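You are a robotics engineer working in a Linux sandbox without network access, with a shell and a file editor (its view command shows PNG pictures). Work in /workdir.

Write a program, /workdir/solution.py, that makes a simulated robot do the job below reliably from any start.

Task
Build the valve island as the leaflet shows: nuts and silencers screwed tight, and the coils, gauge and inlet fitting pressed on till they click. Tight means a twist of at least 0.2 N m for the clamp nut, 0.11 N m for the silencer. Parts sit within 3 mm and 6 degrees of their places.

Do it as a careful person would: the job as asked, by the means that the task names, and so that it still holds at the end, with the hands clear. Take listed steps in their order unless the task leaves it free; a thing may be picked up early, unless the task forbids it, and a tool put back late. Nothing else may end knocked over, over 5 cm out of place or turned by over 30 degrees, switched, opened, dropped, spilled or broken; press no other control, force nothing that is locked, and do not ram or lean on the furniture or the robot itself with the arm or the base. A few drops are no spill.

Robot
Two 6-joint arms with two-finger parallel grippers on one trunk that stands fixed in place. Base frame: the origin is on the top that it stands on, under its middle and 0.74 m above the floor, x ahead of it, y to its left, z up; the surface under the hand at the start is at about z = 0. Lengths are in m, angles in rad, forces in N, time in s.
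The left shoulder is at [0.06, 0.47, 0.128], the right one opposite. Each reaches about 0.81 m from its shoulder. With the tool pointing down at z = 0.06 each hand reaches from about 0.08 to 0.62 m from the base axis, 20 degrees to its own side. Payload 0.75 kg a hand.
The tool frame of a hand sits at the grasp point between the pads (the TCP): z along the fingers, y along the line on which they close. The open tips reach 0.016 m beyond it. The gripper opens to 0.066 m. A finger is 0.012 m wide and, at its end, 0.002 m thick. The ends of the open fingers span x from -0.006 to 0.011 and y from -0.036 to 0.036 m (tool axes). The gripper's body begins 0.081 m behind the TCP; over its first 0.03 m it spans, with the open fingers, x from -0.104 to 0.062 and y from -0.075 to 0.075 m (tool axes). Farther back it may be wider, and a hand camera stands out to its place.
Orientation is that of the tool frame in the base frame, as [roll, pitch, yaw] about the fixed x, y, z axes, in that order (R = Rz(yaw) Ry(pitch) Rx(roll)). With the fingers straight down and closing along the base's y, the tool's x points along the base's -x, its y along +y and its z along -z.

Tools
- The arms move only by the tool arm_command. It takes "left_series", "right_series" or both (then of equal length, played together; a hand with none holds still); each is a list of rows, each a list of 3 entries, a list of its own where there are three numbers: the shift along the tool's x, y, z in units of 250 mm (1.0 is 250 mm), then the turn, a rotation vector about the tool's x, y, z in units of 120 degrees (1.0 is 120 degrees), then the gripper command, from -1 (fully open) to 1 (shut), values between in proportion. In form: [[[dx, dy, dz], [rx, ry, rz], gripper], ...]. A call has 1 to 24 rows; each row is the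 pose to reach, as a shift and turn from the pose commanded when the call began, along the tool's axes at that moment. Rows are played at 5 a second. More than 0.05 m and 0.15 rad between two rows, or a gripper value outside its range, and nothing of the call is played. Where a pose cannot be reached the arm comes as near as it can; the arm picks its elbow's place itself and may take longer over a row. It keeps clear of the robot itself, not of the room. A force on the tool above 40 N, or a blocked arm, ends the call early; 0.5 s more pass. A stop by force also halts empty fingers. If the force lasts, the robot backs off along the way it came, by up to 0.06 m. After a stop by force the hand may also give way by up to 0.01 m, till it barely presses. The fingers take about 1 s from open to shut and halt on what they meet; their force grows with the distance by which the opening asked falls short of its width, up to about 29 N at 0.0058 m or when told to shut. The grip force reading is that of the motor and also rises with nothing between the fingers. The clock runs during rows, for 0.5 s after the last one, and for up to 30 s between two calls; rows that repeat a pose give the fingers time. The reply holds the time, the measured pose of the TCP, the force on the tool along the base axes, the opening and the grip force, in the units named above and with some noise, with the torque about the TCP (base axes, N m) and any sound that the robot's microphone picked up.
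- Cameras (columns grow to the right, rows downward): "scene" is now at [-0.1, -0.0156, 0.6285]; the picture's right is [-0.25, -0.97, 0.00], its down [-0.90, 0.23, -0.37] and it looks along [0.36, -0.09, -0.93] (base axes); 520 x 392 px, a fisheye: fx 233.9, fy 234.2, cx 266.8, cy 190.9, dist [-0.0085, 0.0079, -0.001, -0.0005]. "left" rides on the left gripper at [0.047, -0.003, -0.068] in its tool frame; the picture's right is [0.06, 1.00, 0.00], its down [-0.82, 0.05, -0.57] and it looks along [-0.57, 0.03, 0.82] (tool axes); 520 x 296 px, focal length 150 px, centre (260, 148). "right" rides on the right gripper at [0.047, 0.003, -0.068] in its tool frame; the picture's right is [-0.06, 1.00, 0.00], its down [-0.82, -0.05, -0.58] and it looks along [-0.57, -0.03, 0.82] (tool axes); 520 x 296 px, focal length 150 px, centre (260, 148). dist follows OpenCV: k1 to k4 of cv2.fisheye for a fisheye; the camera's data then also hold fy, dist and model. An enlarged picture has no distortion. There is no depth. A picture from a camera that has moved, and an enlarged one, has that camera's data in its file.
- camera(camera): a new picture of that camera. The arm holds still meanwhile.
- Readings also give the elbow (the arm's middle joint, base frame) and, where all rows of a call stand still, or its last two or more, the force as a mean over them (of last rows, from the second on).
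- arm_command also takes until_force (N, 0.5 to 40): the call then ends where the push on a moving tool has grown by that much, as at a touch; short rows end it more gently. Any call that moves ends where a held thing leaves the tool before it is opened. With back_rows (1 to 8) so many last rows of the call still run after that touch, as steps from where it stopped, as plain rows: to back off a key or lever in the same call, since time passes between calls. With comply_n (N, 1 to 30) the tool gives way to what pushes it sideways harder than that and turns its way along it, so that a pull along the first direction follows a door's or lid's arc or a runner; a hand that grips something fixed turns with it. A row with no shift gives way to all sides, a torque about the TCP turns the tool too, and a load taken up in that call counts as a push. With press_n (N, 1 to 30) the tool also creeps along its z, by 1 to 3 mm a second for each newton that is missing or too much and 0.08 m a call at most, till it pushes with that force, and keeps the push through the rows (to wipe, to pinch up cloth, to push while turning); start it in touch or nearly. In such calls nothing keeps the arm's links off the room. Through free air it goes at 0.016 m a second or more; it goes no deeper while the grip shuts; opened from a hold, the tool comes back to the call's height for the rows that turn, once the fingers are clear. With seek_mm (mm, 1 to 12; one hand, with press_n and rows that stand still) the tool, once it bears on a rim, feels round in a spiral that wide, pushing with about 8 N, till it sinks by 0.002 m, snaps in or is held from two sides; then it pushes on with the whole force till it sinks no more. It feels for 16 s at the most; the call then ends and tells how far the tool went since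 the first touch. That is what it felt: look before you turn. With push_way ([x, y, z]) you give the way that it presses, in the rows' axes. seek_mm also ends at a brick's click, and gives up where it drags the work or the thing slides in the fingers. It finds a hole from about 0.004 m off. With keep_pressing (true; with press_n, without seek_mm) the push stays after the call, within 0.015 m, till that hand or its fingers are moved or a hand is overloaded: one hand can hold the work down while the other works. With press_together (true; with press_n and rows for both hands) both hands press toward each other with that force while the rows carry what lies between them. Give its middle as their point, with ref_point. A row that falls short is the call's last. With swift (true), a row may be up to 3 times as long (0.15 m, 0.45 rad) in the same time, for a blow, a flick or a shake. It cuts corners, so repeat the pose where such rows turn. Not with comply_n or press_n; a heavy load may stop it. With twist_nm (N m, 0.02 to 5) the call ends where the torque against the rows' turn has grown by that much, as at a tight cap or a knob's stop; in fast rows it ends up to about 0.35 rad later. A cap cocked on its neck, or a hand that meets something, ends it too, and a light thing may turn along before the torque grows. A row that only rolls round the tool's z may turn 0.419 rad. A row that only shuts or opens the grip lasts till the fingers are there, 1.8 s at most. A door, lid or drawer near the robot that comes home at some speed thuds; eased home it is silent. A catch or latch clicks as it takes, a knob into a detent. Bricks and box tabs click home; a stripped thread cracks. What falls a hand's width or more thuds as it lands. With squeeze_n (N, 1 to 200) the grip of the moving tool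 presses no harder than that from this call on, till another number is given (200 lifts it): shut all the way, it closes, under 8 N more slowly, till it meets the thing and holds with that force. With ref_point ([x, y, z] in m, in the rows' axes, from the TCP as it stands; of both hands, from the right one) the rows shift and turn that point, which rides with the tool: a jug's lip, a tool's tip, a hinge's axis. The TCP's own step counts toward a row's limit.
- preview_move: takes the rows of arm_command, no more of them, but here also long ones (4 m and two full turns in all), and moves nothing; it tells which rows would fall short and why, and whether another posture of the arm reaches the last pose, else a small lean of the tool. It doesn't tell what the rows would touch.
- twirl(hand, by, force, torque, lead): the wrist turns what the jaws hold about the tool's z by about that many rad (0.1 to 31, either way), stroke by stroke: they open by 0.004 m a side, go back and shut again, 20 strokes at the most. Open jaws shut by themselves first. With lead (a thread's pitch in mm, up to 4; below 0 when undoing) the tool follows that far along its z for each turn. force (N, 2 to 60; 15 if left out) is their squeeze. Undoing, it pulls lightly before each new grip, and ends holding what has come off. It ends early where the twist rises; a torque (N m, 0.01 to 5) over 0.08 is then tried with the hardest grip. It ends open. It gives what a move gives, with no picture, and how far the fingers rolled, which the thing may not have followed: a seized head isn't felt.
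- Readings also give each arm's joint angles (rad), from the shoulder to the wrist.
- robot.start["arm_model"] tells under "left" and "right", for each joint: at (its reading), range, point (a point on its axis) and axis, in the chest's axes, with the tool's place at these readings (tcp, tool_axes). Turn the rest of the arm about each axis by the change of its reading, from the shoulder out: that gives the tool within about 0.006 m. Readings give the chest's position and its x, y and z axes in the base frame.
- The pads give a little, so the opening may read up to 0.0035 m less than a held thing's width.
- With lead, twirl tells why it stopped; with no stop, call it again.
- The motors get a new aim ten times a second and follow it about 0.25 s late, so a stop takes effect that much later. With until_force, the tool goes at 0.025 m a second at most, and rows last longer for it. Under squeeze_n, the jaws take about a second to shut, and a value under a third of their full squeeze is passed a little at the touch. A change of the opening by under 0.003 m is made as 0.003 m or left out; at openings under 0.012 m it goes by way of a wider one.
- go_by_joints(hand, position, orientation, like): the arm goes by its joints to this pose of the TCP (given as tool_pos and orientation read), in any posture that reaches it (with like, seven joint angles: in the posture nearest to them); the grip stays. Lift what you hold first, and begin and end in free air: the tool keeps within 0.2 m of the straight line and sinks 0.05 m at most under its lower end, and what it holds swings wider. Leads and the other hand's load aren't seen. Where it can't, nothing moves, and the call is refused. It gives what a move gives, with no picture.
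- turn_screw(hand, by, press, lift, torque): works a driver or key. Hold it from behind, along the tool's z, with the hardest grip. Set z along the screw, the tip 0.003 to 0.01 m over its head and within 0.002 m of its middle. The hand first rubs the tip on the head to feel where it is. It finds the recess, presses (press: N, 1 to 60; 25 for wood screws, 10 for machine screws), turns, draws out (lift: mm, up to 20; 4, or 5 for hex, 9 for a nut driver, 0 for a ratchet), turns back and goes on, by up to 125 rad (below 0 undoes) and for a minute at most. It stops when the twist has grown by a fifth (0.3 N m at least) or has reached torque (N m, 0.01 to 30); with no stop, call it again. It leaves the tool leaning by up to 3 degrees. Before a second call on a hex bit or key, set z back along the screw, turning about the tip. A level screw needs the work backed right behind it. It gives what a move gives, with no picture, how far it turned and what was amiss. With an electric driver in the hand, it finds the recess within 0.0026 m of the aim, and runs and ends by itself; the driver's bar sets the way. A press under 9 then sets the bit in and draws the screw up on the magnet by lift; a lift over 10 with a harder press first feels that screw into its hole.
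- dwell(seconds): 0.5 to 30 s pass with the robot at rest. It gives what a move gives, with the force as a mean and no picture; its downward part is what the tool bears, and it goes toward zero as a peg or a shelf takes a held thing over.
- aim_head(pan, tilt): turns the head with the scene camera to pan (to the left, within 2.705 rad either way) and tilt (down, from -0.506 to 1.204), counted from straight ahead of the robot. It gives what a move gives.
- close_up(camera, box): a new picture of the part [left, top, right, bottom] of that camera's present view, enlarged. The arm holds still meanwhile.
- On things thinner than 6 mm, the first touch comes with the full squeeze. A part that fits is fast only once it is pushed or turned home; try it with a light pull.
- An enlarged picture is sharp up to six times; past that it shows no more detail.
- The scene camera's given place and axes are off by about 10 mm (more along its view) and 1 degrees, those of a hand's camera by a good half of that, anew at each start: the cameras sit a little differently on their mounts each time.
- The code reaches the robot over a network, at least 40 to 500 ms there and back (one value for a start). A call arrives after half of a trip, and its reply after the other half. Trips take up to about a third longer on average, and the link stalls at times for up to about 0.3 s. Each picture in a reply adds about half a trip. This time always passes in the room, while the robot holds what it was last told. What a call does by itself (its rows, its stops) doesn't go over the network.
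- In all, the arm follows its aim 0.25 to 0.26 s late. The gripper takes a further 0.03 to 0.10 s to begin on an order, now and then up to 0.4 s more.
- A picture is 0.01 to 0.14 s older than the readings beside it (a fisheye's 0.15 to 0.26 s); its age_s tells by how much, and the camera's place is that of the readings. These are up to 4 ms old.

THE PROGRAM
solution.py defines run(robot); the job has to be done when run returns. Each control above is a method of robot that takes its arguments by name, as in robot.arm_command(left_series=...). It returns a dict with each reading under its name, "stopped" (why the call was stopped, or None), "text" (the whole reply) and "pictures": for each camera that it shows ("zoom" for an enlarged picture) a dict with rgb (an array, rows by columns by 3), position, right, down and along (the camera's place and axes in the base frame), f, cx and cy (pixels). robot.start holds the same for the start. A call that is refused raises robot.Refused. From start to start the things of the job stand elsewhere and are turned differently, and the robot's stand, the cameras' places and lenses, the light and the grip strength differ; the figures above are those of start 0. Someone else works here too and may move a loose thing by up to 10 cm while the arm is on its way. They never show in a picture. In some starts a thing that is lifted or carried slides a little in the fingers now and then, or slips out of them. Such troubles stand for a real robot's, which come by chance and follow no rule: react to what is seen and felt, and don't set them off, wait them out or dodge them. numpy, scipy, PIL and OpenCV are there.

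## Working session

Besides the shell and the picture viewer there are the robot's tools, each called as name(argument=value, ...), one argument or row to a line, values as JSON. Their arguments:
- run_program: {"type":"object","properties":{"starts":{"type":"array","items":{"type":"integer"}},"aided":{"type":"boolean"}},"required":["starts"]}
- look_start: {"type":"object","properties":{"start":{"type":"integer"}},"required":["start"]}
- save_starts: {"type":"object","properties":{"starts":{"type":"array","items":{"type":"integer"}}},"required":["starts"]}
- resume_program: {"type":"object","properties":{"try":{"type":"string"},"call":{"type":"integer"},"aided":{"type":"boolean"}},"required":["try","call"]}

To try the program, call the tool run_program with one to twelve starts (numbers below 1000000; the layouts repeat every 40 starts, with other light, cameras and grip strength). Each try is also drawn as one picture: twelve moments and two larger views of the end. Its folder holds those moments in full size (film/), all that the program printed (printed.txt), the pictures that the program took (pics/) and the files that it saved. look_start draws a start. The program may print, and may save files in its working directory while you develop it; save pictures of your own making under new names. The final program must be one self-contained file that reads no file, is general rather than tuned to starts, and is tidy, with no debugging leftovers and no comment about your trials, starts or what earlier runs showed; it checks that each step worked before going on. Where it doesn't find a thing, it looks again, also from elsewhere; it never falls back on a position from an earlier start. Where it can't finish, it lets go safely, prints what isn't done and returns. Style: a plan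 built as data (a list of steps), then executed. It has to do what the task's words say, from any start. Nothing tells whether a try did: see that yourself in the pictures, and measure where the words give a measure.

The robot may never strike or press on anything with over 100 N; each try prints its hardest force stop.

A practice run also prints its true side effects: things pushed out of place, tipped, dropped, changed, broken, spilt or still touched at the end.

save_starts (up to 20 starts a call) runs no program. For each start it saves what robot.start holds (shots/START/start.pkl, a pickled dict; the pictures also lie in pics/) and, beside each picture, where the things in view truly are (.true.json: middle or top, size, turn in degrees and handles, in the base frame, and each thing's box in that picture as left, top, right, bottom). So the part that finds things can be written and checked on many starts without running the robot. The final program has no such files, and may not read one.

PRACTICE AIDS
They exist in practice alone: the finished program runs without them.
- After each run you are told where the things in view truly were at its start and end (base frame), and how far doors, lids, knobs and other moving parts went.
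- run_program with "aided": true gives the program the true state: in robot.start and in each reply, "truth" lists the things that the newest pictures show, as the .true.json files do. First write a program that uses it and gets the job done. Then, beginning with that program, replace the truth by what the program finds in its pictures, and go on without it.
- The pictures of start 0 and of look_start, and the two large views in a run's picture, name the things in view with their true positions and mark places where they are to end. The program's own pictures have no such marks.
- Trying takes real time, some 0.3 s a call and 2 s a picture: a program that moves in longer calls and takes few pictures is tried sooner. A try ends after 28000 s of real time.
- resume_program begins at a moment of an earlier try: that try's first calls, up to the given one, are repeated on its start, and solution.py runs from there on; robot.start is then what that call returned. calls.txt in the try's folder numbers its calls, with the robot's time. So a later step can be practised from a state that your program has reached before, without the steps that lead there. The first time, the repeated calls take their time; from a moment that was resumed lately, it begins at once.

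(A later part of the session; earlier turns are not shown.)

```bash
cd /workdir; cat src/40_vision.py
```

```text
# ---------------------------------------------------------------- pictures and model fitting

NO_SOLIDS = np.zeros((0, FACES, 4))
LOOSE = np.array([0.05, 0.05, 0.05, 0.5, 0.5, 0.5])


def ramp(x, zero, one):
    return np.clip((x - zero) / (one - zero), 0, 1)


def chroma(rgb):
    """Red and blue against green, as logarithms, and the brightness."""
    smooth = cv2.GaussianBlur(rgb.astype(np.float32), (0, 0), 0.8) + 4
    return np.log(smooth[..., 0] / smooth[..., 1]), np.log(smooth[..., 2] / smooth[..., 1]), smooth.max(2)


def colour_gains(rgb):
    """Gains that take the colour cast out of a camera, judged by the teal bench."""
    red, blue, light = chroma(rgb)
    bench = (red < -0.2) & (np.abs(blue) < 0.2) & (light > 50)
    if bench.mean() < 0.05:
        return np.ones(3)
    cast = np.array([0.7 * (np.median(red[bench]) + 0.38), 0, np.median(blue[bench]) + 0.01])
    return np.exp(-np.clip(cast, -0.1, 0.1))


class View:
    """A pinhole picture and the camera's pose."""

    def __init__(self, rgb, f, centre, T):
        self.rgb, self.f, self.centre, self.T = rgb, f, np.asarray(centre, float), T
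        self.size = np.array(rgb.shape[1::-1])
        self.up = EZ
        self.cache = {}

    @staticmethod
    def of(picture, gains, T=None):
        rgb = picture["rgb"] * gains.astype(np.float32)
        return View(rgb, picture["f"], (picture["cx"] - 0.5, picture["cy"] - 0.5), camera_pose(picture) if T is None else T)

    def at(self, T):
        """The same picture with the camera's pose given anew."""
        view = View(self.rgb, self.f, self.centre, T)
        view.cache, view.up = self.cache, T[:3, :3] @ self.T[:3, :3].T @ self.up
        return view

    def halved(self):
        if "half" not in self.cache:
            w, h = self.size // 2
            rgb = cv2.resize(self.rgb[:2 * h, :2 * w], (w, h), interpolation=cv2.INTER_AREA)
            self.cache["half"] = View(rgb, self.f / 2, (self.centre - 0.5) / 2, self.T)
        return self.cache["half"].at(self.T)

    def coarse(self, point, grain):
        """The picture, shrunk until a pixel at the point is about as large as the grain."""
        view = self
        while view.scale(point) * grain > 1.45:
            view = view.halved()
        return view

    @property
    def eye(self):
        return self.T[:3, 3]

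    def scale(self, point):
        """Pixels per metre at the point."""
        return self.f / max((point - self.eye) @ self.T[:3, 2], 0.02)

    def project(self, points):
        local = (points - self.eye) @ self.T[:3, :3]
        return np.where(local[..., 2:] > 5e-3, local[..., :2] / np.maximum(local[..., 2:], 5e-3) * self.f + self.centre, -1e4)

    def shows(self, uv, margin=3):
        return ((uv >= margin) & (uv <= self.size - 1 - margin)).all(-1)

    def ray(self, uv):
        return self.T[:3, :3] @ np.r_[(np.asarray(uv) - self.centre) / self.f, 1]

    def hit(self, uv, height):
        ray = self.ray(uv)
        return self.eye + ray * (height - self.eye[2]) / min(ray[2], -1e-3)

    def turned(self, R, f, centre, size):
        """What a camera in the same place would see with other axes; NaN where this one saw nothing."""
        def matrix(f, c):
            return np.array([[f, 0, c[0]], [0, f, c[1]], [0, 0, 1]])
        H = matrix(self.f, self.centre) @ self.T[:3, :3].T @ R @ np.linalg.inv(matrix(f, centre))
        rgb = cv2.warpPerspective(self.rgb, H, tuple(int(s) for s in size), flags=cv2.INTER_LINEAR | cv2.WARP_INVERSE_MAP,
                                  borderValue=(np.nan,) * 3)
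        return View(rgb, f, centre, pose(R, self.eye))

    def facing(self, point, grain, half):
        """A small view straight at the point, with pixels of the given size there."""
        R = swing(self.T[:3, 2], unit(point - self.eye)) @ self.T[:3, :3]
        return self.coarse(point, grain).turned(R, norm(point - self.eye) / grain, (half, half), (2 * half + 1,) * 2)

    @property
    def tone(self):
        if "tone" not in self.cache:
            self.cache["tone"] = cv2.GaussianBlur(16 * np.sqrt(self.rgb + 6), (0, 0), 0.7)
        return self.cache["tone"]

    @property
    def paints(self):
        """For each paint, how well every pixel agrees with it."""
        if "paints" not in self.cache:
            red, blue, light = chroma(self.rgb)
            is_blue, is_red = ramp(blue, 0.18, 0.36), ramp(red, 0.55, 0.85)
            warm = ramp(red, -0.36, -0.18) * (1 - is_red)
            brass = warm * ramp(blue, -0.25, -0.45)
            sinter = ramp(red, 0.0, 0.12) * (1 - is_red) * ramp(blue, -0.1, -0.22) * (1 - 0.7 * ramp(blue, -0.6, -0.9))
            green = ramp(blue, -0.18, -0.32) * ramp(red, -0.3, -0.45)
            grey = ramp(red, -0.2, -0.09) * ramp(red, 0.35, 0.2) * ramp(np.abs(blue + 0.05), 0.28, 0.18)
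            dark = ramp(light, 62, 38) * (1 - is_blue) * (1 - is_red) * (1 - brass)
            black = np.maximum(dark, grey * (0.3 + 0.7 * ramp(light, 105, 65)))
            steel = grey * ramp(light, 40, 75)
            self.cache["paints"] = np.nan_to_num(np.array([is_blue, is_red, brass, sinter, green, black, steel]), nan=0.3)
        return self.cache["paints"]

    def paint_at(self, paint, uv):
        pixel = np.clip(np.rint(uv), 0, self.size - 1).astype(int)
        return self.paints[paint.astype(int), pixel[..., 1], pixel[..., 0]]

    def edge_maps(self):
        """For eight directions, how near every pixel is to an edge that runs that way."""
        gx, gy = cv2.Sobel(self.tone, -1, 1, 0) / 4, cv2.Sobel(self.tone, -1, 0, 1) / 4
        xx, xy, yy = (gx * gx).sum(2), (gx * gy).sum(2), (gy * gy).sum(2)
        energy = xx + yy + 1e-6
        strength, maps = ramp(np.sqrt(energy), 4, 22), []
        for a in np.arange(8) * np.pi / 4:
            along = np.clip(((xx - yy) * np.cos(a) + 2 * xy * np.sin(a)) / energy, 0, 1)
            maps.append(cv2.GaussianBlur(np.nan_to_num(strength * along ** 3, nan=0.3).astype(np.float32), (0, 0), 0.7))
        return np.array(maps)


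def camera_pose(picture):
    u, _, v = np.linalg.svd(np.array([picture["right"], picture["down"], picture["along"]]).T)
    return pose(u @ v, picture["position"])


def visible(shape, T, view, blockers=NO_SOLIDS, most=None):
    """The edge and skin samples of a placed shape that a view's camera can see, in the shape's frame."""
    back = inv(T)
    eye, up, blockers, result = apply(back, view.eye), back[:3, :3] @ view.up, moved_solids(blockers, back), []
    for rows, limit in ((shape.outline(eye, up), most), (shape.surface(eye, up), most or 400)):
        if limit and len(rows) > limit:
            rows = rows[(np.arange(limit) * 0.6180339887 % 1 * len(rows)).astype(int)]
        rows = rows[~hidden(shape.solid, eye, rows[:, :3])]
        result.append(rows[~hidden(blockers, eye, rows[:, :3], 0.3 * MM)])
    return result


def trace(view, T, edges):
    """Edge samples in a picture: pixel, normal (outward at the outline), whether on the outline, whether shown."""
    points = apply(T, edges[:, :3])
    uv = view.project(points)
    along, out = (view.project(points + 1e-4 * edges[:, k:k + 3] @ T[:3, :3].T) - uv for k in (3, 6))
    normal = unit(along)[:, ::-1] * (1, -1)
    normal *= np.where((normal * out).sum(1) < 0, -1, 1)[:, None]
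    return uv, normal, np.abs(edges[:, 6:9]).sum(1) > 0, view.shows(uv)


def match_edges(view, T, edges, reach):
    """The picture's edge that is likeliest for each sample: samples, pixel, normal, offset, strength."""
    uv, normal, border, shown = trace(view, T, edges)
    edges, uv, normal, border = edges[shown], uv[shown], normal[shown], border[shown]
    if not len(edges):
        return edges, uv, normal, np.zeros(0), np.zeros(0)
    steps = np.arange(-np.ceil(reach) - 1, np.ceil(reach) + 1.1, 0.5)
    grid, along = uv[:, None] + normal[:, None] * steps[:, None], normal[:, None, ::-1] * (1, -1)
    lines = [cv2.remap(view.tone, (grid + k * along).astype(np.float32), None, cv2.INTER_LINEAR,
                       borderMode=cv2.BORDER_REPLICATE) for k in (-1.2, 0, 1.2)]
    profile = np.nan_to_num(sum(lines) / 3)
    slope = np.linalg.norm(profile[:, 2:] - profile[:, :-2], axis=2)
    askew = np.linalg.norm(np.nan_to_num(lines[2] - lines[0]), axis=2)[:, 2:-2] / 2.4
    before, here, after = slope[:, :-2], slope[:, 1:-1], slope[:, 2:]
    strength = ramp(here, 3, 13) * ramp(askew / (here + 1e-6), 0.9, 0.4) * (here >= after) * (here > before)
    paint = edges[:, 10:11]
    inner, outer = (view.paint_at(paint, grid[:, 2:-2] + k * normal[:, None]) for k in (-1.8, 1.8))
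    speckled = (paint == SINTER) * 0.4
    merit = strength * (1 + here / 120) * np.where(border[:, None], 0.6 - speckled + (0.4 + speckled) * (inner - outer).clip(-0.5), 1)
    best = (merit * np.exp(-0.5 * (steps[2:-2] / (0.7 * reach)) ** 2)).argmax(1)
    pick = np.arange(len(best)), best
    offset = steps[2:-2][best] + (0.25 * (before - after) / np.minimum(before - 2 * here + after, -1e-6))[pick].clip(-0.3, 0.3)
    return edges, uv + normal * offset[:, None], normal, offset, strength[pick] * (merit[pick] > 0)


@dataclass
class Fit:
    T: np.ndarray
    score: float
    edges: float = 0.0
    seen: float = 0.0                       # the length of edge in sight, mm
    information: np.ndarray = field(default=None, repr=False)


def refine(views, shape, T, reaches, spread=LOOSE, blockers=NO_SOLIDS, pivot=None, expected=None):
    """Moves a shape until its edges lie on those of the pictures, which share one camera pose.

    reaches are search widths in mm; spread tells how far the pose may stray from the expected one,
    along and about the axes in which the camera's pose is given; pivot is a point of the shape.
    """
    pivot = shape.edge[:, :3].mean(0) if pivot is None else pivot
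    expected = T if expected is None else expected
    stiffness, information = np.diag(1 / np.asarray(spread) ** 2), np.zeros((6, 6))
    if shape.rolls:
        across = np.eye(3) - np.outer(T[:3, 2], T[:3, 2])
        stiffness[3:, 3:] = across @ stiffness[3:, 3:] @ across + 20 * np.eye(3)
    for stage, reach in enumerate(reaches):
        if stage in (0, 2):
            edges, skin = visible(shape, T, views[0], blockers)
        matches, middle = [], apply(T, pivot)
        for view in views:
            view = view.coarse(middle, reach * MM / 3.5)
            scale = view.scale(middle) * MM
            matches.append((view, max(1.5, reach * scale), np.hypot(0.4, 0.12 * scale), match_edges(view, T, edges, max(1.5, reach * scale))))
        for tightness in (0.6, 0.45, 0.33):
            middle = apply(T, pivot)
            information, pull = np.zeros((6, 6)), np.zeros(6)
            for view, width, noise, (used, target, normal, _, strength) in matches:
                points = apply(T, used[:, :3])
                local = (points - view.eye) @ view.T[:3, :3]
                depth = np.maximum(local[:, 2:], 5e-3)
                error = ((view.project(points) - target) * normal).sum(1)
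                way = np.c_[normal, -(normal * local[:, :2]).sum(1) / depth[:, 0]] * view.f / depth @ view.T[:3, :3].T
                J = np.c_[way, np.cross(points - middle, way)]
                weight = strength * used[:, 9] / 6 / noise ** 2 / (1 + (error / max(1.5 * noise, tightness * width)) ** 2) ** 2
                information += J.T * weight @ J
                pull += J.T @ (weight * error)
            stray = np.r_[middle - apply(expected, pivot), rotvec(T[:3, :3] @ expected[:3, :3].T)]
            step = -np.linalg.solve(information + stiffness, pull + stiffness @ stray)
            T = shift(*(middle + step[:3])) @ pose(rot(step[3:])) @ shift(*-middle) @ T
    fit = judge(views[-1], T, edges, skin, apply(T, pivot))
    fit.score *= 0.5 + 0.5 * ramp(fit.seen, 15, 70)
    fit.information = information
    return fit


def judge(view, T, edges, skin, middle):
    """How well a picture bears out a pose, by edges, by colour and by the lack of that colour all round."""
    view = view.coarse(middle, 0.35 * MM)
    slack = max(0.9, 0.45 * MM * view.scale(middle))
    used, uv, normal, offset, strength = match_edges(view, T, edges, 2 * slack)
    pixels = view.project(apply(T, skin[:, :3]))
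    shown = view.shows(pixels)
    if len(used) < 8:
        return Fit(T, 0.0)
    sharp = np.average(strength * np.exp(-0.5 * (offset / slack) ** 2), weights=used[:, 9])
    colour = np.average(view.paint_at(skin[shown, 4], pixels[shown]), weights=skin[shown, 3]) if shown.any() else 0
    border = np.abs(used[:, 6:9]).sum(1) > 0
    spill = np.average(view.paint_at(used[:, 10], uv + 3 * slack * normal), weights=used[:, 9] * border + 1e-9)
    return Fit(T, 0.6 * sharp + 0.4 * colour - 0.15 * spill, sharp, used[:, 9].sum())


def sweep(view, shape, poses, middle, reach, grain, blockers=NO_SOLIDS, best=5):
    """Slides each pose across the line of sight; returns the best as (score, pose, new line of sight)."""
    radius = max(np.linalg.norm(apply(poses[0], shape.edge[:, :3]) - middle, axis=1).max(), 0.01)
    steps = int(np.ceil(reach / grain))
    half = int(1.15 * radius / grain) + 4
    small = view.facing(middle, grain, half + steps)
    maps = np.concatenate([small.edge_maps(), small.paints]).astype(np.float32)
    windows = np.lib.stride_tricks.sliding_window_view(maps, (2 * steps + 1,) * 2, (1, 2))
    found = []
    for T in poses:
        edges, skin = visible(shape, T, view, blockers, most=130)
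        if len(edges) < 10 or not len(skin):
            continue
        uv, normal, border, _ = trace(small, T, edges)
        way = np.rint(np.arctan2(normal[:, 1], normal[:, 0]) * 8 / np.pi) % 8
        layers = np.r_[way, 8 + skin[:, 4], 8 + edges[border, 10]].astype(int)
        pixels = np.vstack([uv, small.project(apply(T, skin[:, :3])), (uv + 2.5 * normal)[border]])
        x, y = np.clip(np.rint(pixels - steps), 0, 2 * half).astype(int).T
        weights = np.concatenate([k * w / (w.sum() + 1e-9) for k, w in ((0.6, edges[:, 9]), (0.4, skin[:, 3]), (-0.15, edges[border, 9]))])
        scores = np.tensordot(weights.astype(np.float32), windows[layers, y, x], 1)
        row, column = np.unravel_index(scores.argmax(), scores.shape)
        found.append((scores.max(), T, small.ray((column + half, row + half))))
    return sorted(found, key=lambda item: -item[0])[:best]


ON_SUPPORT = np.array([0.05, 0.05, 2 * MM, 1.2 * DEG, 1.2 * DEG, 1.0])
LEANING = np.array([0.05, 0.05, 4 * MM, 12 * DEG, 12 * DEG, 1.0])


def locate(views, shape, pivot, poses, reach, grain, spread=ON_SUPPORT, blockers=NO_SOLIDS, best=5, finest=0.6, level=EZ):
    """The best fit among poses that may each be off by the reach, within the plane whose normal is level."""
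    middle = np.mean([apply(T, pivot) for T in poses], 0)
    fits, eye = [Fit(poses[0], 0.0)], views[0].eye
    for _, T, ray in sweep(views[0], shape, poses, middle, reach, grain, blockers, best):
        was = apply(T, pivot)
        ray = swing(unit(middle - eye), unit(ray)) @ (was - eye)
        move = eye + ray * ((was - eye) @ level) / (ray @ level + 1e-9) - was
        if norm(move) < 4 * reach + 0.01:
            reaches = np.geomspace(3 * grain / MM, finest, 4)
            fits.append(refine(views[-1:], shape, shift(*move) @ T, reaches, spread, blockers, pivot))
    if shape.rolls and len(fits) > 1:
        T = max(fits, key=lambda fit: fit.score).T
        fits += [refine(views[-1:], shape, T @ spin(k * 15 * DEG), reaches[1:], spread, blockers, pivot) for k in (-1, 1, 2)]
    return max(fits, key=lambda fit: fit.score)


def resting_poses(kind, view, pixel, floor, grain, rests):
    """Every way a part may rest on a level support with its middle at the pixel."""
    poses = []
    for down in rests:
        upright = abs(down[2]) > 0.999
        period = 2 * np.pi / (kind.turns if upright else 1 + kind.flips)
        count = max(1, int(np.ceil(period * kind.radius / (4.5 * grain))))
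        height = apply(kind.resting(down, 0, (0, 0, floor)), kind.centre)[2]
        spot = view.hit(pixel, height) * (1, 1, 0) + EZ * floor
        poses += [kind.resting(down, period * k / count, spot) for k in range(count)]
    return poses


def grain_for(kind):
    return max(0.9 * MM, kind.radius / 32)


def locate_resting(views, kind, pixel, floor, reach, blockers, finest=0.6):
    """The best fit of a part near the pixel; the way it usually rests is preferred a little."""
    grain, fits = grain_for(kind), []
    for rests, handicap in ((kind.rests[:1], 0.0), (kind.rests[1:], 0.05)):
        poses = resting_poses(kind, views[0], pixel, floor, grain, rests)
        fits.append(locate(views, kind.shape, kind.centre, poses, reach, grain, ON_SUPPORT, blockers, 3, finest))
        fits[-1].score -= handicap
        if fits[0].score > 0.85:
            break
    return max(fits, key=lambda fit: fit.score)


def locate_tumbled(views, kind, pixel, floor, reach, blockers, finest=0.6):
    """The best fit of a part that may lean on something in any way."""
    k = np.arange(200 if kind.shape.rolls else 160) + 0.5
    z, around = 1 - 2 * k / len(k), k * np.pi * (3 - np.sqrt(5))
    directions = np.c_[np.sqrt(1 - z * z) * np.cos(around), np.sqrt(1 - z * z) * np.sin(around), z]
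    if kind.shape.rolls:
        axes = [swing(EZ, direction) for direction in directions]
    else:
        sector = (around % (2 * np.pi) < 2 * np.pi / kind.turns + 0.2) & ((z < 0.1) | (not kind.flips))
        axes = [rot(EZ * yaw) @ swing(down, -EZ) for down in directions[sector] for yaw in np.arange(20) * 18 * DEG]
    poses = []
    for R in axes:
        height = floor - ((kind.corners - kind.centre) @ R[2]).min()
        poses.append(pose(R, views[0].hit(pixel, height) - R @ kind.centre))
    fit = locate(views, kind.shape, kind.centre, poses, reach, 1.3 * grain_for(kind), LEANING, blockers, 10, finest)
    fit.score -= 0.05
    return fit


def search_island(view, shape, expected, blockers):
    """Finds the manifold in a wide picture although the camera's pose may be off by some degrees."""
    small, steps, found = view.halved(), 16, []
    maps = np.pad(small.edge_maps(), ((0, 0), (steps, steps), (steps, steps)))
    windows = np.lib.stride_tricks.sliding_window_view(maps, (2 * steps + 1,) * 2, (1, 2))
    for rise, yaw in itertools.product(np.linspace(-0.02, 0.02, 5), np.linspace(-4.5, 4.5, 7) * DEG):
        T = shift(z=rise) @ expected @ spin(yaw)
        uv, normal, _, shown = trace(small, T, visible(shape, T, view, blockers, most=350)[0])
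        if shown.any():
            way = np.rint(np.arctan2(normal[shown, 1], normal[shown, 0]) * 8 / np.pi).astype(int) % 8
            x, y = np.rint(uv[shown]).astype(int).T
            scores = windows[way, y, x].sum(0) / (len(x) + 20)
            offset = np.array(np.unravel_index(scores.argmax(), scores.shape))[::-1] - steps
            turn = swing(unit(small.ray(uv[shown].mean(0))), unit(small.ray(uv[shown].mean(0) + offset)))
            found.append((scores.max(), shift(*view.eye) @ pose(turn) @ shift(*-view.eye) @ T))

    def best(starts, reaches):
        return max((refine([view], shape, T, reaches, LOOSE, blockers, np.zeros(3)) for T in starts), key=lambda fit: fit.edges)

    fit = best([expected] + [T for _, T in sorted(found, key=lambda item: -item[0])[:4]], (10, 7, 4.5, 3, 2, 1.3))
    for slides in (np.linspace(-0.024, 0.024, 9), np.linspace(-0.006, 0.006, 5)):
        fit = best([fit.T @ shift(x) for x in slides], (3.5, 3, 2.2, 1.6, 1.2, 1))
    return fit


def read_dial(view, kind, T):
    """The pose of a part, turned so that its x lies along its needle if it shows one."""
    if not kind.dial or unit(view.eye - apply(T, 2 * kind.centre)) @ T[:3, 2] < 0.4:
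        return T
    spokes = circle(360)[:, None] * np.linspace(3.5, 9.5, 9)[:, None] * MM + kind.centre * 2
    uv = view.project(apply(T, spokes)).astype(np.float32)
    light = cv2.remap(view.tone, uv, None, cv2.INTER_LINEAR, borderMode=cv2.BORDER_REPLICATE).mean((1, 2))
    darkness = sum(np.roll(np.roll(light, 10) + np.roll(light, -10) - 2 * light, k) for k in (-2, -1, 0, 1, 2))
    return T @ spin(darkness.argmax() * DEG)
```

```bash
cd /workdir; cat src/50_bench.py
```

```text
# ---------------------------------------------------------------- the bench as it is believed to be

SHOULDERS = {"left": np.array([0.06, 0.47, 0.128]), "right": np.array([0.06, -0.47, 0.128])}
FROM_ABOVE = np.array([[0.0, -1, 0], [-1, 0, 0], [0, 0, -1]])
PLAN_CORNER, PLAN_SIZE = np.array([0.76, 0.78]), (1560, 880)
LEAST_SCORE = 0.5


def robot_shape():
    feet = Shape(8).round(53, 0, 12, BLACK).round(42, 12, 60, BLACK)
    for shoulder in SHOULDERS.values():
        feet.round(106, 0, 20, BLACK, shoulder[:2] / MM).round(66, 20, 165, BLACK, shoulder[:2] / MM)
        feet.box((110, 110), 0, 70, BLACK, shoulder[:2] / MM - (130, 0))
    return Shape.union([(feet, np.eye(4)), (Shape(8).round(26, 50, 520, BLACK), spin(-14 * DEG, EY))])


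ROBOT = robot_shape()
STRAY = Shape(4).round(10, 0, 20, BLACK)


def plan_view(views):
    """Pictures from one place, joined as seen from straight above with a millimetre per pixel on the bench."""
    eye = views[0].eye
    centre = (PLAN_CORNER - eye[:2])[::-1] / MM
    rgb = np.full((*PLAN_SIZE[::-1], 3), np.nan, np.float32)
    for view in views:
        inner = View(view.rgb[2:-2, 2:-2], view.f, view.centre - 2, view.T)
        tile = inner.turned(FROM_ABOVE, eye[2] / MM, centre, PLAN_SIZE).rgb
        rgb = np.where(np.isnan(rgb), tile, rgb)
    return View(rgb, eye[2] / MM, centre, pose(FROM_ABOVE, eye))


def silhouette(view, pieces, T=np.eye(4), grow=0):
    """The pixels that convex pieces cover."""
    mask = np.zeros(view.rgb.shape[:2], np.uint8)
    for corners in pieces:
        uv = view.project(apply(T, corners))
        uv = uv[(np.abs(uv) < 9e3).all(1)]
        if len(uv) > 2:
            hull = cv2.convexHull(np.rint(uv).astype(np.int32))
            cv2.fillConvexPoly(mask, hull, 1)
            if grow:
                cv2.polylines(mask, [hull], True, 1, 2 * grow)
    return mask > 0


def bench_top(plan):
    """The pixels within the outline of the bench's teal top, and those of them that show something else."""
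    red, blue, light = chroma(plan.rgb)
    teal, top = (red < -0.19) & (np.abs(blue) < 0.16), np.zeros(light.shape, np.uint8)
    patches = blobs(opened(teal & (light > 45), 9), 1500)
    if patches:
        cv2.fillConvexPoly(top, cv2.convexHull(np.vstack(patches).astype(np.int32)), 1)
        teal &= light > 0.45 * np.median(light[teal])
    top = (cv2.erode(top, np.ones((7, 7))) > 0) & np.isfinite(light)
    return top, top & ~teal


def blobs(mask, least):
    """The connected patches of a mask as arrays of pixels, largest first."""
    count, labels, stats, _ = cv2.connectedComponentsWithStats(mask.astype(np.uint8))
    patches = []
    for i in sorted(range(1, count), key=lambda i: -stats[i, 4]):
        x, y, w, h, area = stats[i]
        if area >= least:
            patches.append(np.argwhere(labels[y:y + h, x:x + w] == i)[:, ::-1] + (x, y))
    return patches


def opened(mask, width):
    return cv2.morphologyEx(mask.astype(np.uint8), cv2.MORPH_OPEN, np.ones((width, width), np.uint8)) > 0


def levelled(T, height):
    return pose(rot(EZ * np.arctan2(T[1, 0], T[0, 0])), (T[0, 3], T[1, 3], height))


class Bench:
    """Fixtures and parts; the holder, the rack and installed parts are kept in the manifold's frame."""

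    def __init__(self):
        self.manifold = self.holder = self.rack = None
        self.leaflet = Shape()
        self.loose, self.installed = [], []
        self.refuted = []       # (kind, place) where a close look showed no such part
        self.strays = []        # places of things that were noticed but not recognised

    def fixtures(self):
        return [(MANIFOLD, self.manifold), (HOLDER, self.manifold @ self.holder), (RACK, self.manifold @ self.rack)]

    def members(self, without=None):
        """Everything but the robot's arms, as (shape, pose) pairs."""
        return (self.fixtures() + [(ROBOT, np.eye(4)), (self.leaflet, np.eye(4))]
                + [(STRAY, shift(*place)) for place in self.strays]
                + [(p.kind.shape, p.T) for p in self.loose if p is not without]
                + [(p.kind.shape, self.manifold @ p.T) for p in self.installed if p is not without])

    def solids(self, near, reach, without=None, skip=None):
        """The pieces that may hide something near a point."""
        solids = np.concatenate([moved_solids(s.solid, T) for s, T in self.members(without) if s is not skip])
        return solids[(solids[..., :3] @ near - solids[..., 3]).max(1) < reach]

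    def cloud(self, without=None):
        return np.vstack([apply(T, shape.cloud) for shape, T in self.members(without)])

    def missing(self):
        """How many parts of each kind are not accounted for."""
        return {kind: sum(step.kind is kind for step in PLAN) - sum(p.kind is kind for p in self.installed + self.loose)
                for kind in KINDS.values()}

    def island(self):
        """The manifold with what is installed on it, as one shape."""
        return Shape.union([(MANIFOLD, np.eye(4))] + [(p.kind.shape, p.T) for p in self.installed])

    def floors(self, view, pixel):
        """The heights of the supports that a thing seen at the pixel may rest on."""
        heights = []
        for shape, T in self.fixtures():
            point = view.hit(pixel, T[2, 3] + 8 * MM) - EZ * 12 * MM
            if distance_to(shape.solid[:1], apply(inv(T), [point]))[0] < 6 * MM:
                heights.append(T[2, 3])
        return heights + [0.0]

    def find_fixtures(self, plan):
        """Finds the manifold with the seal rack and the holder beside it; returns its pose as the camera has it."""
        steel, fits = opened(plan.paints[STEEL] > 0.5, 9), []
        for patch in blobs(steel, 9000):
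            middle, size, angle = cv2.minAreaRect(patch.astype(np.float32))
            if 250 < max(size) < 450 and 50 < min(size) < 170:
                yaw = -np.pi / 2 - angle * DEG + np.pi / 2 * (size[0] < size[1])
                spot = plan.hit(middle, MANIFOLD_TOP * MM)
                for half in (0, np.pi):
                    poses = [pose(rot(EZ * (yaw + half + k * DEG)), spot) for k in range(-9, 10)]
                    fit = locate([plan], MANIFOLD, np.zeros(3), poses, 0.05, 2 * MM, 3 * ON_SUPPORT, finest=1.2)
                    seals = silhouette(plan, [cuboid((-0.45, -0.18), (-0.08, 0.08), (0,))], fit.T)
                    fits.append((fit.score + 0.1 * ramp((plan.paints[GREEN][seals] > 0.5).sum(), 500, 2000), fit.T))
        if not fits or max(score for score, _ in fits) < LEAST_SCORE:
            return None
        T = max(fits, key=lambda item: item[0])[1]
        for name, shape, side, top in (("holder", HOLDER, 1, HOLDER_TOP), ("rack", RACK, -1, RACK_TOP)):
            guess = T @ shift(side * 0.315, -0.02, (top - MANIFOLD_TOP) * MM)
            fit = locate([plan], shape, np.zeros(3), [guess], 0.06, 2 * MM, 4 * ON_SUPPORT, finest=1.2)
            agrees = norm((fit.T - guess)[:2, 3]) < 0.02
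            setattr(self, name, inv(T) @ (guess if agrees or fit.score < LEAST_SCORE else fit.T))
        self.manifold = np.eye(4)
        whole = Shape.union(self.fixtures())
        seen = refine([plan], whole, T, (10, 7, 5, 3, 2, 1.2), [0.02] * 3 + [1.5 * DEG] * 2 + [1], pivot=np.zeros(3)).T
        self.manifold = levelled(seen, MANIFOLD_TOP * MM)
        return seen

    def find_leaflet(self, plan):
        """The leaflet leans back from its foot; it counts as a wall that is somewhat steeper."""
        pale = cv2.morphologyEx((plan.paints[STEEL] * (plan.rgb[..., 1] > 110) > 0.5).astype(np.uint8), cv2.MORPH_CLOSE, np.ones((5, 5)))
        pale = opened(pale, 7) & bench_top(plan)[0] & ~silhouette(plan, MANIFOLD.pieces, self.manifold, 10)
        for patch in blobs(pale, 10000)[:1]:
            hull = cv2.approxPolyDP(cv2.convexHull(patch.astype(np.int32)), 8, True)[:, 0]
            corners = np.array([plan.hit(pixel, 0) for pixel in hull])
            sides = [(a, b) for a, b in zip(corners, np.roll(corners, -1, 0)) if norm(b - a) > 0.2]
            if sides:
                a, b = min(sides, key=lambda side: norm(side[0] + side[1]))
                back = unit(np.cross(b - a, EZ))
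                back *= np.sign(back @ a)
                up = np.cos(15 * DEG) * EZ + np.sin(15 * DEG) * back
                wall = Shape(10).box((max(norm(b - a) / MM, 430), 10), 0, 320, STEEL, (0, 4))
                self.leaflet = Shape.union([(wall, pose(np.c_[np.cross(back, EZ), np.cross(up, np.cross(back, EZ)), up], (a + b) / 2))])

    def find_parts(self, plan, view, covered=()):
        """Adds the missing parts that a picture shows; returns where it shows other things that lie about.

        plan is the picture as seen from above; covered holds convex pieces that block the view.
        """
        top, other = bench_top(plan)
        furniture = ROBOT.pieces + self.leaflet.pieces + list(covered)
        free, clear = (top & ~silhouette(plan, furniture, grow=grow) for grow in (3, 16))
        for part in self.loose + [Part(p.kind, self.manifold @ p.T) for p in self.installed]:
            free &= ~silhouette(plan, part.kind.shape.pieces, part.T, 3)
        plain = ~silhouette(plan, Shape.union(self.fixtures()).pieces, grow=2)
        deck = silhouette(plan, [cuboid((-0.153, 0.153), (-0.032, 0.032), (0,))], self.manifold)
        things = (other & plain) | (plan.paints[:BLACK] > 0.5).any(0) | opened(deck & (plan.paints[BLACK] > 0.7), 13)
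        tried = []
        for stage in range(4):
            wanted, candidates = self.missing(), []
            leftovers = [patch.mean(0) for patch in lumps(things & free & clear)]
            for kind in (k for k in KINDS.values() if wanted[k] > 0):
                for pixel in seeds((plan.paints[kind.paint] > 0.5) & things & free, kind) if stage < 2 else leftovers:
                    if not any(k is kind and again == (stage == 3) and norm(pixel - p) < 5 for k, p, again in tried):
                        tried.append((kind, pixel, stage == 3))
                        candidates += self.guesses(view, kind, view.project(plan.hit(pixel, 0)), tumbled=stage == 3)
            while candidates:
                merits = [merit_of(plan, part, things & free, plain & free) if wanted[part.kind] > 0 else 0 for part in candidates]
                part = candidates[np.argmax(merits)]
                if max(merits) < LEAST_SCORE - 0.06 * (stage > 1):
                    break
                self.loose.append(part)
                wanted[part.kind] -= 1
                free &= ~silhouette(plan, part.kind.shape.pieces, part.T, 3)
                candidates = [p for p, merit in zip(candidates, merits) if merit > 0.3 and p is not part]
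        return [plan.hit(patch.mean(0), 0.01) * (1, 1, 0) for patch in lumps(things & free & clear)]

    def guesses(self, view, kind, pixel, tumbled):
        """The best fits of a part at a pixel, one for each support that it may lie on."""
        parts = []
        for floor in self.floors(view, pixel):
            blockers = self.solids(view.hit(pixel, floor), 0.07 + kind.radius)
            search = locate_tumbled if tumbled else locate_resting
            fit = search([view], kind, pixel, floor, max(0.45 * kind.radius, 0.018), blockers, 1.2)
            sight = apply(fit.T, kind.centre) - view.eye
            T = shift(*(sight * (floor - kind.lowest(fit.T)) / sight[2])) @ fit.T
            if not any(k is kind and norm(apply(T, kind.centre) - place) < 0.012 for k, place in self.refuted):
                parts.append(Part(kind, T, fit.score))
        return parts


def merit_of(plan, part, things, plain):
    """A fit's score, corrected by how well the part's outline matches what lies on the bench."""
    uv = plan.project(apply(part.T, part.kind.corners))
    (left, top), (right, bottom) = np.clip([uv.min(0) - 8, uv.max(0) + 8], 0, plan.size).astype(int)
    window = np.s_[top:bottom, left:right]
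    if part.score < 0.3 or min(right - left, bottom - top) < 12:
        return 0.0
    crop = View(plan.rgb[window], plan.f, plan.centre - (left, top), plan.T)
    inside, near = (silhouette(crop, part.kind.shape.pieces, part.T, grow) for grow in (0, 5))
    common = (inside & things[window]).sum()
    if common < 0.3 * inside.sum() + 1:
        return 0.0
    skin = visible(part.kind.shape, part.T, plan)[1]
    x, y = np.clip(np.rint(plan.project(apply(part.T, skin[:, :3]))), 0, plan.size - 1).astype(int).T
    agreement = np.average(things[y, x] | ~plain[y, x], weights=skin[:, 3]) * common / (near & things[window]).sum()
    return part.score + 0.4 * (agreement - 0.75) + 0.04 * np.log(part.kind.radius / 0.025)


def lumps(mask):
    """The patches of a mask that are about the size of a part."""
    return [patch for patch in blobs(opened(mask, 6), 110) if len(patch) < 5000][:12]


def seeds(mask, kind):
    """Pixels around which a part of this kind may lie, from the patches of its colour."""
    mask = opened(cv2.morphologyEx(mask.astype(np.uint8), cv2.MORPH_CLOSE, np.ones((3, 3))), 2 if kind.area < 200 else 4)
    pixels = []
    for patch in blobs(mask, 0.25 * kind.area):
        length = max(cv2.minAreaRect(patch.astype(np.float32))[1]) * MM
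        if len(patch) > 12 * kind.area or length < 0.4 * kind.radius * (kind.area > 200):
            continue
        groups = [patch]
        if length > 3 * kind.radius:
            along = (patch - patch.mean(0)) @ np.linalg.svd(patch - patch.mean(0), full_matrices=False)[2][0]
            groups = np.array_split(patch[np.argsort(along)], 2)
        pixels += [group.mean(0) for group in groups]
    return pixels[:14]
```

```bash
cd /workdir; cat src/60_arm.py
```

```text
# ---------------------------------------------------------------- the robot

FULL_OPENING = 0.066
STICTION = np.array([3.0, 13.0, 6.5, 3.5, 4.0, 3.5]) * 1e-3      # how far a joint trails its aim, rad
LEAD_SHARE = np.array([0.85, 0.9, 0.8, 0.85, 0.3, 0.8])
ERROR_SPREAD = np.r_[[0.05] * 6, [0.015] * 3, [0.005] * 3, [0.012] * 3]  # joint offsets, sag, camera mount


class Setback(Exception):
    """A move or a check went wrong; the step can be tried again."""


class Link:
    """The robot's controls and its latest readings."""

    def __init__(self, robot):
        self.robot = robot
        self.readings, self.sounds = dict(robot.start), ""
        self.gains = {name: colour_gains(picture["rgb"]) for name, picture in robot.start["pictures"].items()}

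    def call(self, control, **arguments):
        try:
            reply = getattr(self.robot, control)(**arguments)
        except self.robot.Refused as refusal:
            raise Setback(f"{control} was refused: {refusal}") from refusal
        self.readings.update(reply)
        self.sounds += f" {reply.get('heard', '')}"
        DEV.call(control, arguments, reply)  #dev
        return reply

    def picture(self, camera, box=None):
        if box is None:
            return self.call("camera", camera=camera)["pictures"][camera]
        return self.call("close_up", camera=camera, box=[float(v) for v in box])["pictures"]["zoom"]


@dataclass
class Sighting:
    """A known thing as a hand's camera saw it, kept to learn the arm's errors from."""
    joints: np.ndarray      # None for the hand's own fingers
    seen: np.ndarray        # the thing's pose in the camera's frame
    pivot: np.ndarray
    weight: np.ndarray


class Arm:
    """One arm with its hand and camera. Poses that go in and out are true ones, not the motors' readings."""

    def __init__(self, link, side):
        self.link, self.side, self.shoulder = link, side, SHOULDERS[side]
        self.errors = np.zeros(len(ERROR_SPREAD))
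        self.sightings = []
        self.grip = FULL_OPENING
        self.aim = self.read = self.reading()
        self.slack = np.zeros(6)
        self.drift = np.eye(4)      # how far off its camera last saw the manifold
        self.lens = link.robot.start["pictures"][side]
        self.mounts = [inv(self.read) @ camera_pose(self.lens)]
        self.stated_mount = self.mounts[0]
        self.fresh = False

    def reading(self):
        r = self.link.readings
        return pose(Rotation.from_euler("xyz", r[self.side + "_orientation"]).as_matrix(), r[self.side + "_tool_pos"])

    @property
    def opening(self):
        return self.link.readings[self.side + "_opening"]

    @property
    def joints(self):
        return self.joints_of(self.read)

    def joints_of(self, T):
        wrist = T[:3, 3] - HAND * T[:3, 2] - self.shoulder
        excess = max(0.0, norm(wrist) - (UPPER + FORE - 1e-5))
        return inverse(self.shoulder, shift(*(-excess * unit(wrist))) @ T)

    def deviation(self, q, errors=None):
        """By how much the joints truly stand off their readings."""
        e = self.errors if errors is None else errors
        pitch = q[..., 1] + q[..., 2] - np.pi / 2
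        result = e[:6] + 0 * q
        result[..., 1] += e[6] * (np.sin(q[..., 1] + ELBOW_SET) - 0.6)
        result[..., 3] += e[7] * np.sin(q[..., 3]) * np.sin(q[..., 4])
        result[..., 4] += e[8] * np.cos(pitch + q[..., 4])
        return result

    def tool_at(self, q, errors=None):
        return forward(self.shoulder, q + self.deviation(q, errors))

    @property
    def tool(self):
        return self.tool_at(self.joints)

    def mount(self, errors=None):
        return self.stated_mount @ twist((self.errors if errors is None else errors)[9:])

    def solve(self, T):
        """The joint readings at which the tool truly has this pose, or these poses."""
        q = inverse(self.shoulder, T)
        return q - self.deviation(q - self.errors[:6])

    def effort(self, T):
        """How awkward it is to hold these poses; infinite where the arm cannot."""
        q = self.solve(T)
        room = np.minimum(q - JOINT_LOW, JOINT_HIGH - q)
        bend = q[..., 2] + min(self.errors[2], 0)
        fine = (room > 0.07).all(-1) & (bend > 0.5) & (q[..., 4] > 0.35) & (np.abs(q[..., 0]) < 2.3) & (np.abs(q[..., 3]) < 1.5)
        return np.where(fine, 2 * ramp(bend, 1.0, 0.4) + ramp(room.min(-1), 0.3, 0) + 0.1 * np.abs(q[..., 5]), np.inf)

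    # -- moving

    def rows(self, aims):
        grip = float(np.clip(1 - 2 * self.grip / FULL_OPENING, -1, 1))
        steps = [untwist(inv(self.aim) @ T) for T in aims]
        return {self.side + "_series": [[(s[:3] / 0.25).tolist(), (s[3:] / (120 * DEG)).tolist(), grip] for s in steps]}

    def play(self, aims, **options):
        """Sends poses as the motors count them; returns the last reply."""
        for first in range(0, len(aims), 24):
            batch = aims[first:first + 24]
            reply = self.link.call("arm_command", **self.rows(batch), **options)
            self.aim, self.read, self.fresh = batch[-1], self.reading(), True
            if reply["stopped"] or "press_n" in options or "out of reach" in reply["text"]:
                self.resume()
                break
        return reply

    def resume(self):
        """Takes up the pose in which a stop or one of the robot's own routines has left the arm."""
        self.aim = self.read = self.reading()
        self.slack = np.zeros(6)

    def between(self, stops, pace):
        """Rows that lead through joint angles at a share of the top speed, and slow down at the end."""
        aims, start = [], self.joints_of(self.aim)
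        for end in stops:
            probes = [forward(self.shoulder, start + (end - start) * t) for t in np.linspace(0, 1, 5)]
            longest = np.max([gap(a, b) for a, b in zip(probes, probes[1:])], 0) * 4
            count = int(max(longest[0] / 0.046, longest[1] / 0.138, np.abs(end - start).max() / 0.16) / pace) + 1
            shares = np.arange(1, count + 1) / count
            if end is stops[-1] and longest[0] / count > 5 * MM:
                shares = np.r_[shares[:-1], 1 - 0.4 / count, 1 - 0.12 / count, 1]
            aims += [forward(self.shoulder, start + (end - start) * t) for t in shares]
            start = end
        return aims

    def run(self, stops, pace=1.0, hold=0, free=True, **options):
        """Goes through joint readings, with the aim led by as much as the joints will trail."""
        led, before, lead = [], self.joints, self.slack
        for q in stops:
            change, before = q - before, q
            lead = np.where(np.abs(change) > 4e-4, np.sign(change) * STICTION * LEAD_SHARE, lead)
            led.append(q + lead)
        aims = self.between(led, pace)
        reply = self.play(aims + aims[-1:] * hold, **options)
        if reply["stopped"] and free:
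            raise Setback(f"the {self.side} arm was stopped: {reply['stopped']}")
        if free:
            far = (np.abs(change) > 3 * STICTION) & (np.arange(6) != 4) & (self.aim is aims[-1])
            lag = np.clip(self.joints_of(self.aim) - self.joints, -STICTION, STICTION)
            self.slack = np.where(far, np.sign(change) * STICTION, lag)
            self.aim = forward(self.shoulder, self.joints + self.slack)
        return reply

    def straight(self, start, end):
        """Joint readings along a straight line of the tool; the first step is short, to take up the slack."""
        distance, angle = gap(start, end)
        count = int(max(distance / 0.035, angle / 0.3)) + 1
        shares = np.arange(1, count + 1) / count
        turn = rotvec(start[:3, :3].T @ end[:3, :3])
        stops = [self.solve(pose(start[:3, :3] @ rot(turn * t), start[:3, 3] + (end - start)[:3, 3] * t))
                 for t in (np.r_[1.5 * MM / distance, shares] if distance > 4 * MM else shares)]
        if np.isnan(stops).any():
            raise Setback(f"the {self.side} arm cannot reach there")
        return stops

    def line(self, T, pace=0.5, **options):
        return self.run(self.straight(self.tool, T), pace, **options)

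    def settle(self, T, point=(0, 0, 0), across=0.4 * MM, along=1.0 * MM, yaw=0.5 * DEG, tries=5):
        """Brings a point that rides with the tool to where it is at pose T; the light joints do the fine work."""
        for attempt in range(tries + 1):
            q, tool = self.joints, self.tool
            lever = tool[:3, :3] @ point
            error = np.r_[apply(T, point) - apply(tool, point), rotvec(T[:3, :3] @ tool[:3, :3].T)]
            coarse = abs(error[2]) > along or norm(error[3:5]) > 1.0 * DEG
            if attempt == tries or not coarse and norm(error[:2]) < across and abs(error[5]) < yaw:
                return error
            J = forward(self.shoulder, q + self.deviation(q), True)[1]
            J[:3] += np.cross(J[3:].T, lever).T
            weights = 1 / np.array([0.1 * MM, 0.1 * MM, 0.3 * MM if coarse else 1.0, 0.5 * DEG, 0.5 * DEG, 0.1 * DEG])
            used = np.array([True, coarse, coarse, True, True, True])
            step = np.zeros(6)
            step[used] = np.linalg.lstsq(J[:, used] * weights[:, None], error * weights, rcond=None)[0]
            self.run([q + step], pace=0.1, hold=3)

    def set_grip(self, opening, rows=1):
        self.grip = min(opening, FULL_OPENING)
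        return self.play([self.aim] * rows)

    # -- seeing

    def look(self, around=None):
        """A picture with the camera's true pose; enlarged to the given points, if any."""
        box = None
        if around is not None:
            wide = View.of(self.lens, np.ones(3), self.tool @ self.mount())
            uv = np.clip(wide.project(around), 0, wide.size)
            size = np.clip((np.ptp(uv, axis=0) / wide.size).max() * 1.1, 0.17, 1) * wide.size
            corner = np.clip((uv.min(0) + uv.max(0) - size) / 2, 0, wide.size - size)
            box = (*corner, *(corner + size))
        picture = self.link.picture(self.side, box)
        if self.fresh and len(self.mounts) < 30:
            self.mounts.append(inv(self.read) @ camera_pose(picture))
            self.stated_mount = self.mounts[0] @ twist(np.median([untwist(inv(self.mounts[0]) @ M) for M in self.mounts], 0))
        self.read, self.fresh = camera_pose(picture) @ inv(self.stated_mount), False
        return View.of(picture, self.link.gains[self.side], self.tool @ self.mount())

    def pieces(self):
        """The hand and the links as convex pieces."""
        _, _, elbow, wrist = forward(self.shoulder, self.joints, True)
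        return ([apply(self.tool, corners) for corners in hand_pieces(self.opening)]
                + [np.vstack([ball(end, 0.04), ball(elbow, 0.04)]) for end in (self.shoulder, wrist)])

    def fingers(self):
        return moved_solids(finger_solids(self.opening), self.tool)

    def note(self, view, fit, pivot, of_fingers=False):
        """Keeps a good fit of the manifold or of the fingers for the next calibration."""
        floor = np.array([0.25 * MM] * 3 + [0.1 * DEG] * 3) * (1 if of_fingers else 1.6)
        spread = np.linalg.inv(fit.information + np.diag(1 / LOOSE ** 2)) + np.diag(floor ** 2)
        weight = np.linalg.cholesky(np.linalg.inv(spread)).T
        self.sightings.append(Sighting(None if of_fingers else self.joints, inv(view.T) @ fit.T, pivot, weight))

    def misfits(self, errors, manifold):
        result, mount = [errors / ERROR_SPREAD], self.mount(errors)
        for s in self.sightings:
            known = np.eye(4) if s.joints is None else manifold
            T = (np.eye(4) if s.joints is None else self.tool_at(s.joints, errors)) @ mount @ s.seen
            turn = cv2.Rodrigues(T[:3, :3] @ known[:3, :3].T)[0].ravel()
            result.append(s.weight @ np.r_[apply(T, s.pivot) - apply(known, s.pivot), turn])
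        return np.concatenate(result)

    def study_fingers(self, view):
        """Learns from the fingertips in a picture how the camera truly sits on the hand."""
        view, shape, tips = view.at(self.mount()), finger_edges(self.opening), EZ * 0.012
        shape.skin = table_of(np.array(mirrored([[0.004, self.opening / 2 + 0.004, 0]]))[:, 0], unit(EX - EZ), 1, BLACK)
        fit = locate([view], shape, tips, [shift(*(view.eye - tips) * k) for k in (-0.1, -0.05, 0, 0.05, 0.1)],
                     0.014, 1.2 * MM, [0.01] * 3 + [0.8 * DEG] * 3, finest=0.8, level=unit(view.eye - tips))
        DEV.show("fingers", view, shape, fit)  #dev
        if fit.edges > 0.55:
            self.note(view, fit, tips, of_fingers=True)


def calibrate(arms, manifold):
    """Fits the arms' errors and the manifold's place to all sightings; returns the manifold's pose."""
    n = len(ERROR_SPREAD)

    def placed(x):
        return pose(rot(EZ * x[-1]) @ manifold[:3, :3], manifold[:3, 3] + x[-4:-1])

    def misfits(x):
        level = (manifold[2, 3] + x[-2] - MANIFOLD_TOP * MM) / (0.5 * MM)
        return np.concatenate([arm.misfits(x[k * n:k * n + n], placed(x)) for k, arm in enumerate(arms)]
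                              + [[level], x[-4:] / (0.015, 0.015, 1, 0.02)])

    start = np.concatenate([arm.errors for arm in arms] + [np.zeros(4)])
    x = least_squares(misfits, start, x_scale=0.01, loss="soft_l1", f_scale=2, max_nfev=15).x
    for k, arm in enumerate(arms):
        arm.errors = x[k * n:k * n + n]
    DEV.say("calibrated", *[np.r_[a.errors[:9] / DEG, a.errors[9:12] / MM, a.errors[12:] / DEG] for a in arms], DEV.mmdeg(placed(x)), "rms", misfits(x).std())  #dev
    return placed(x)
```

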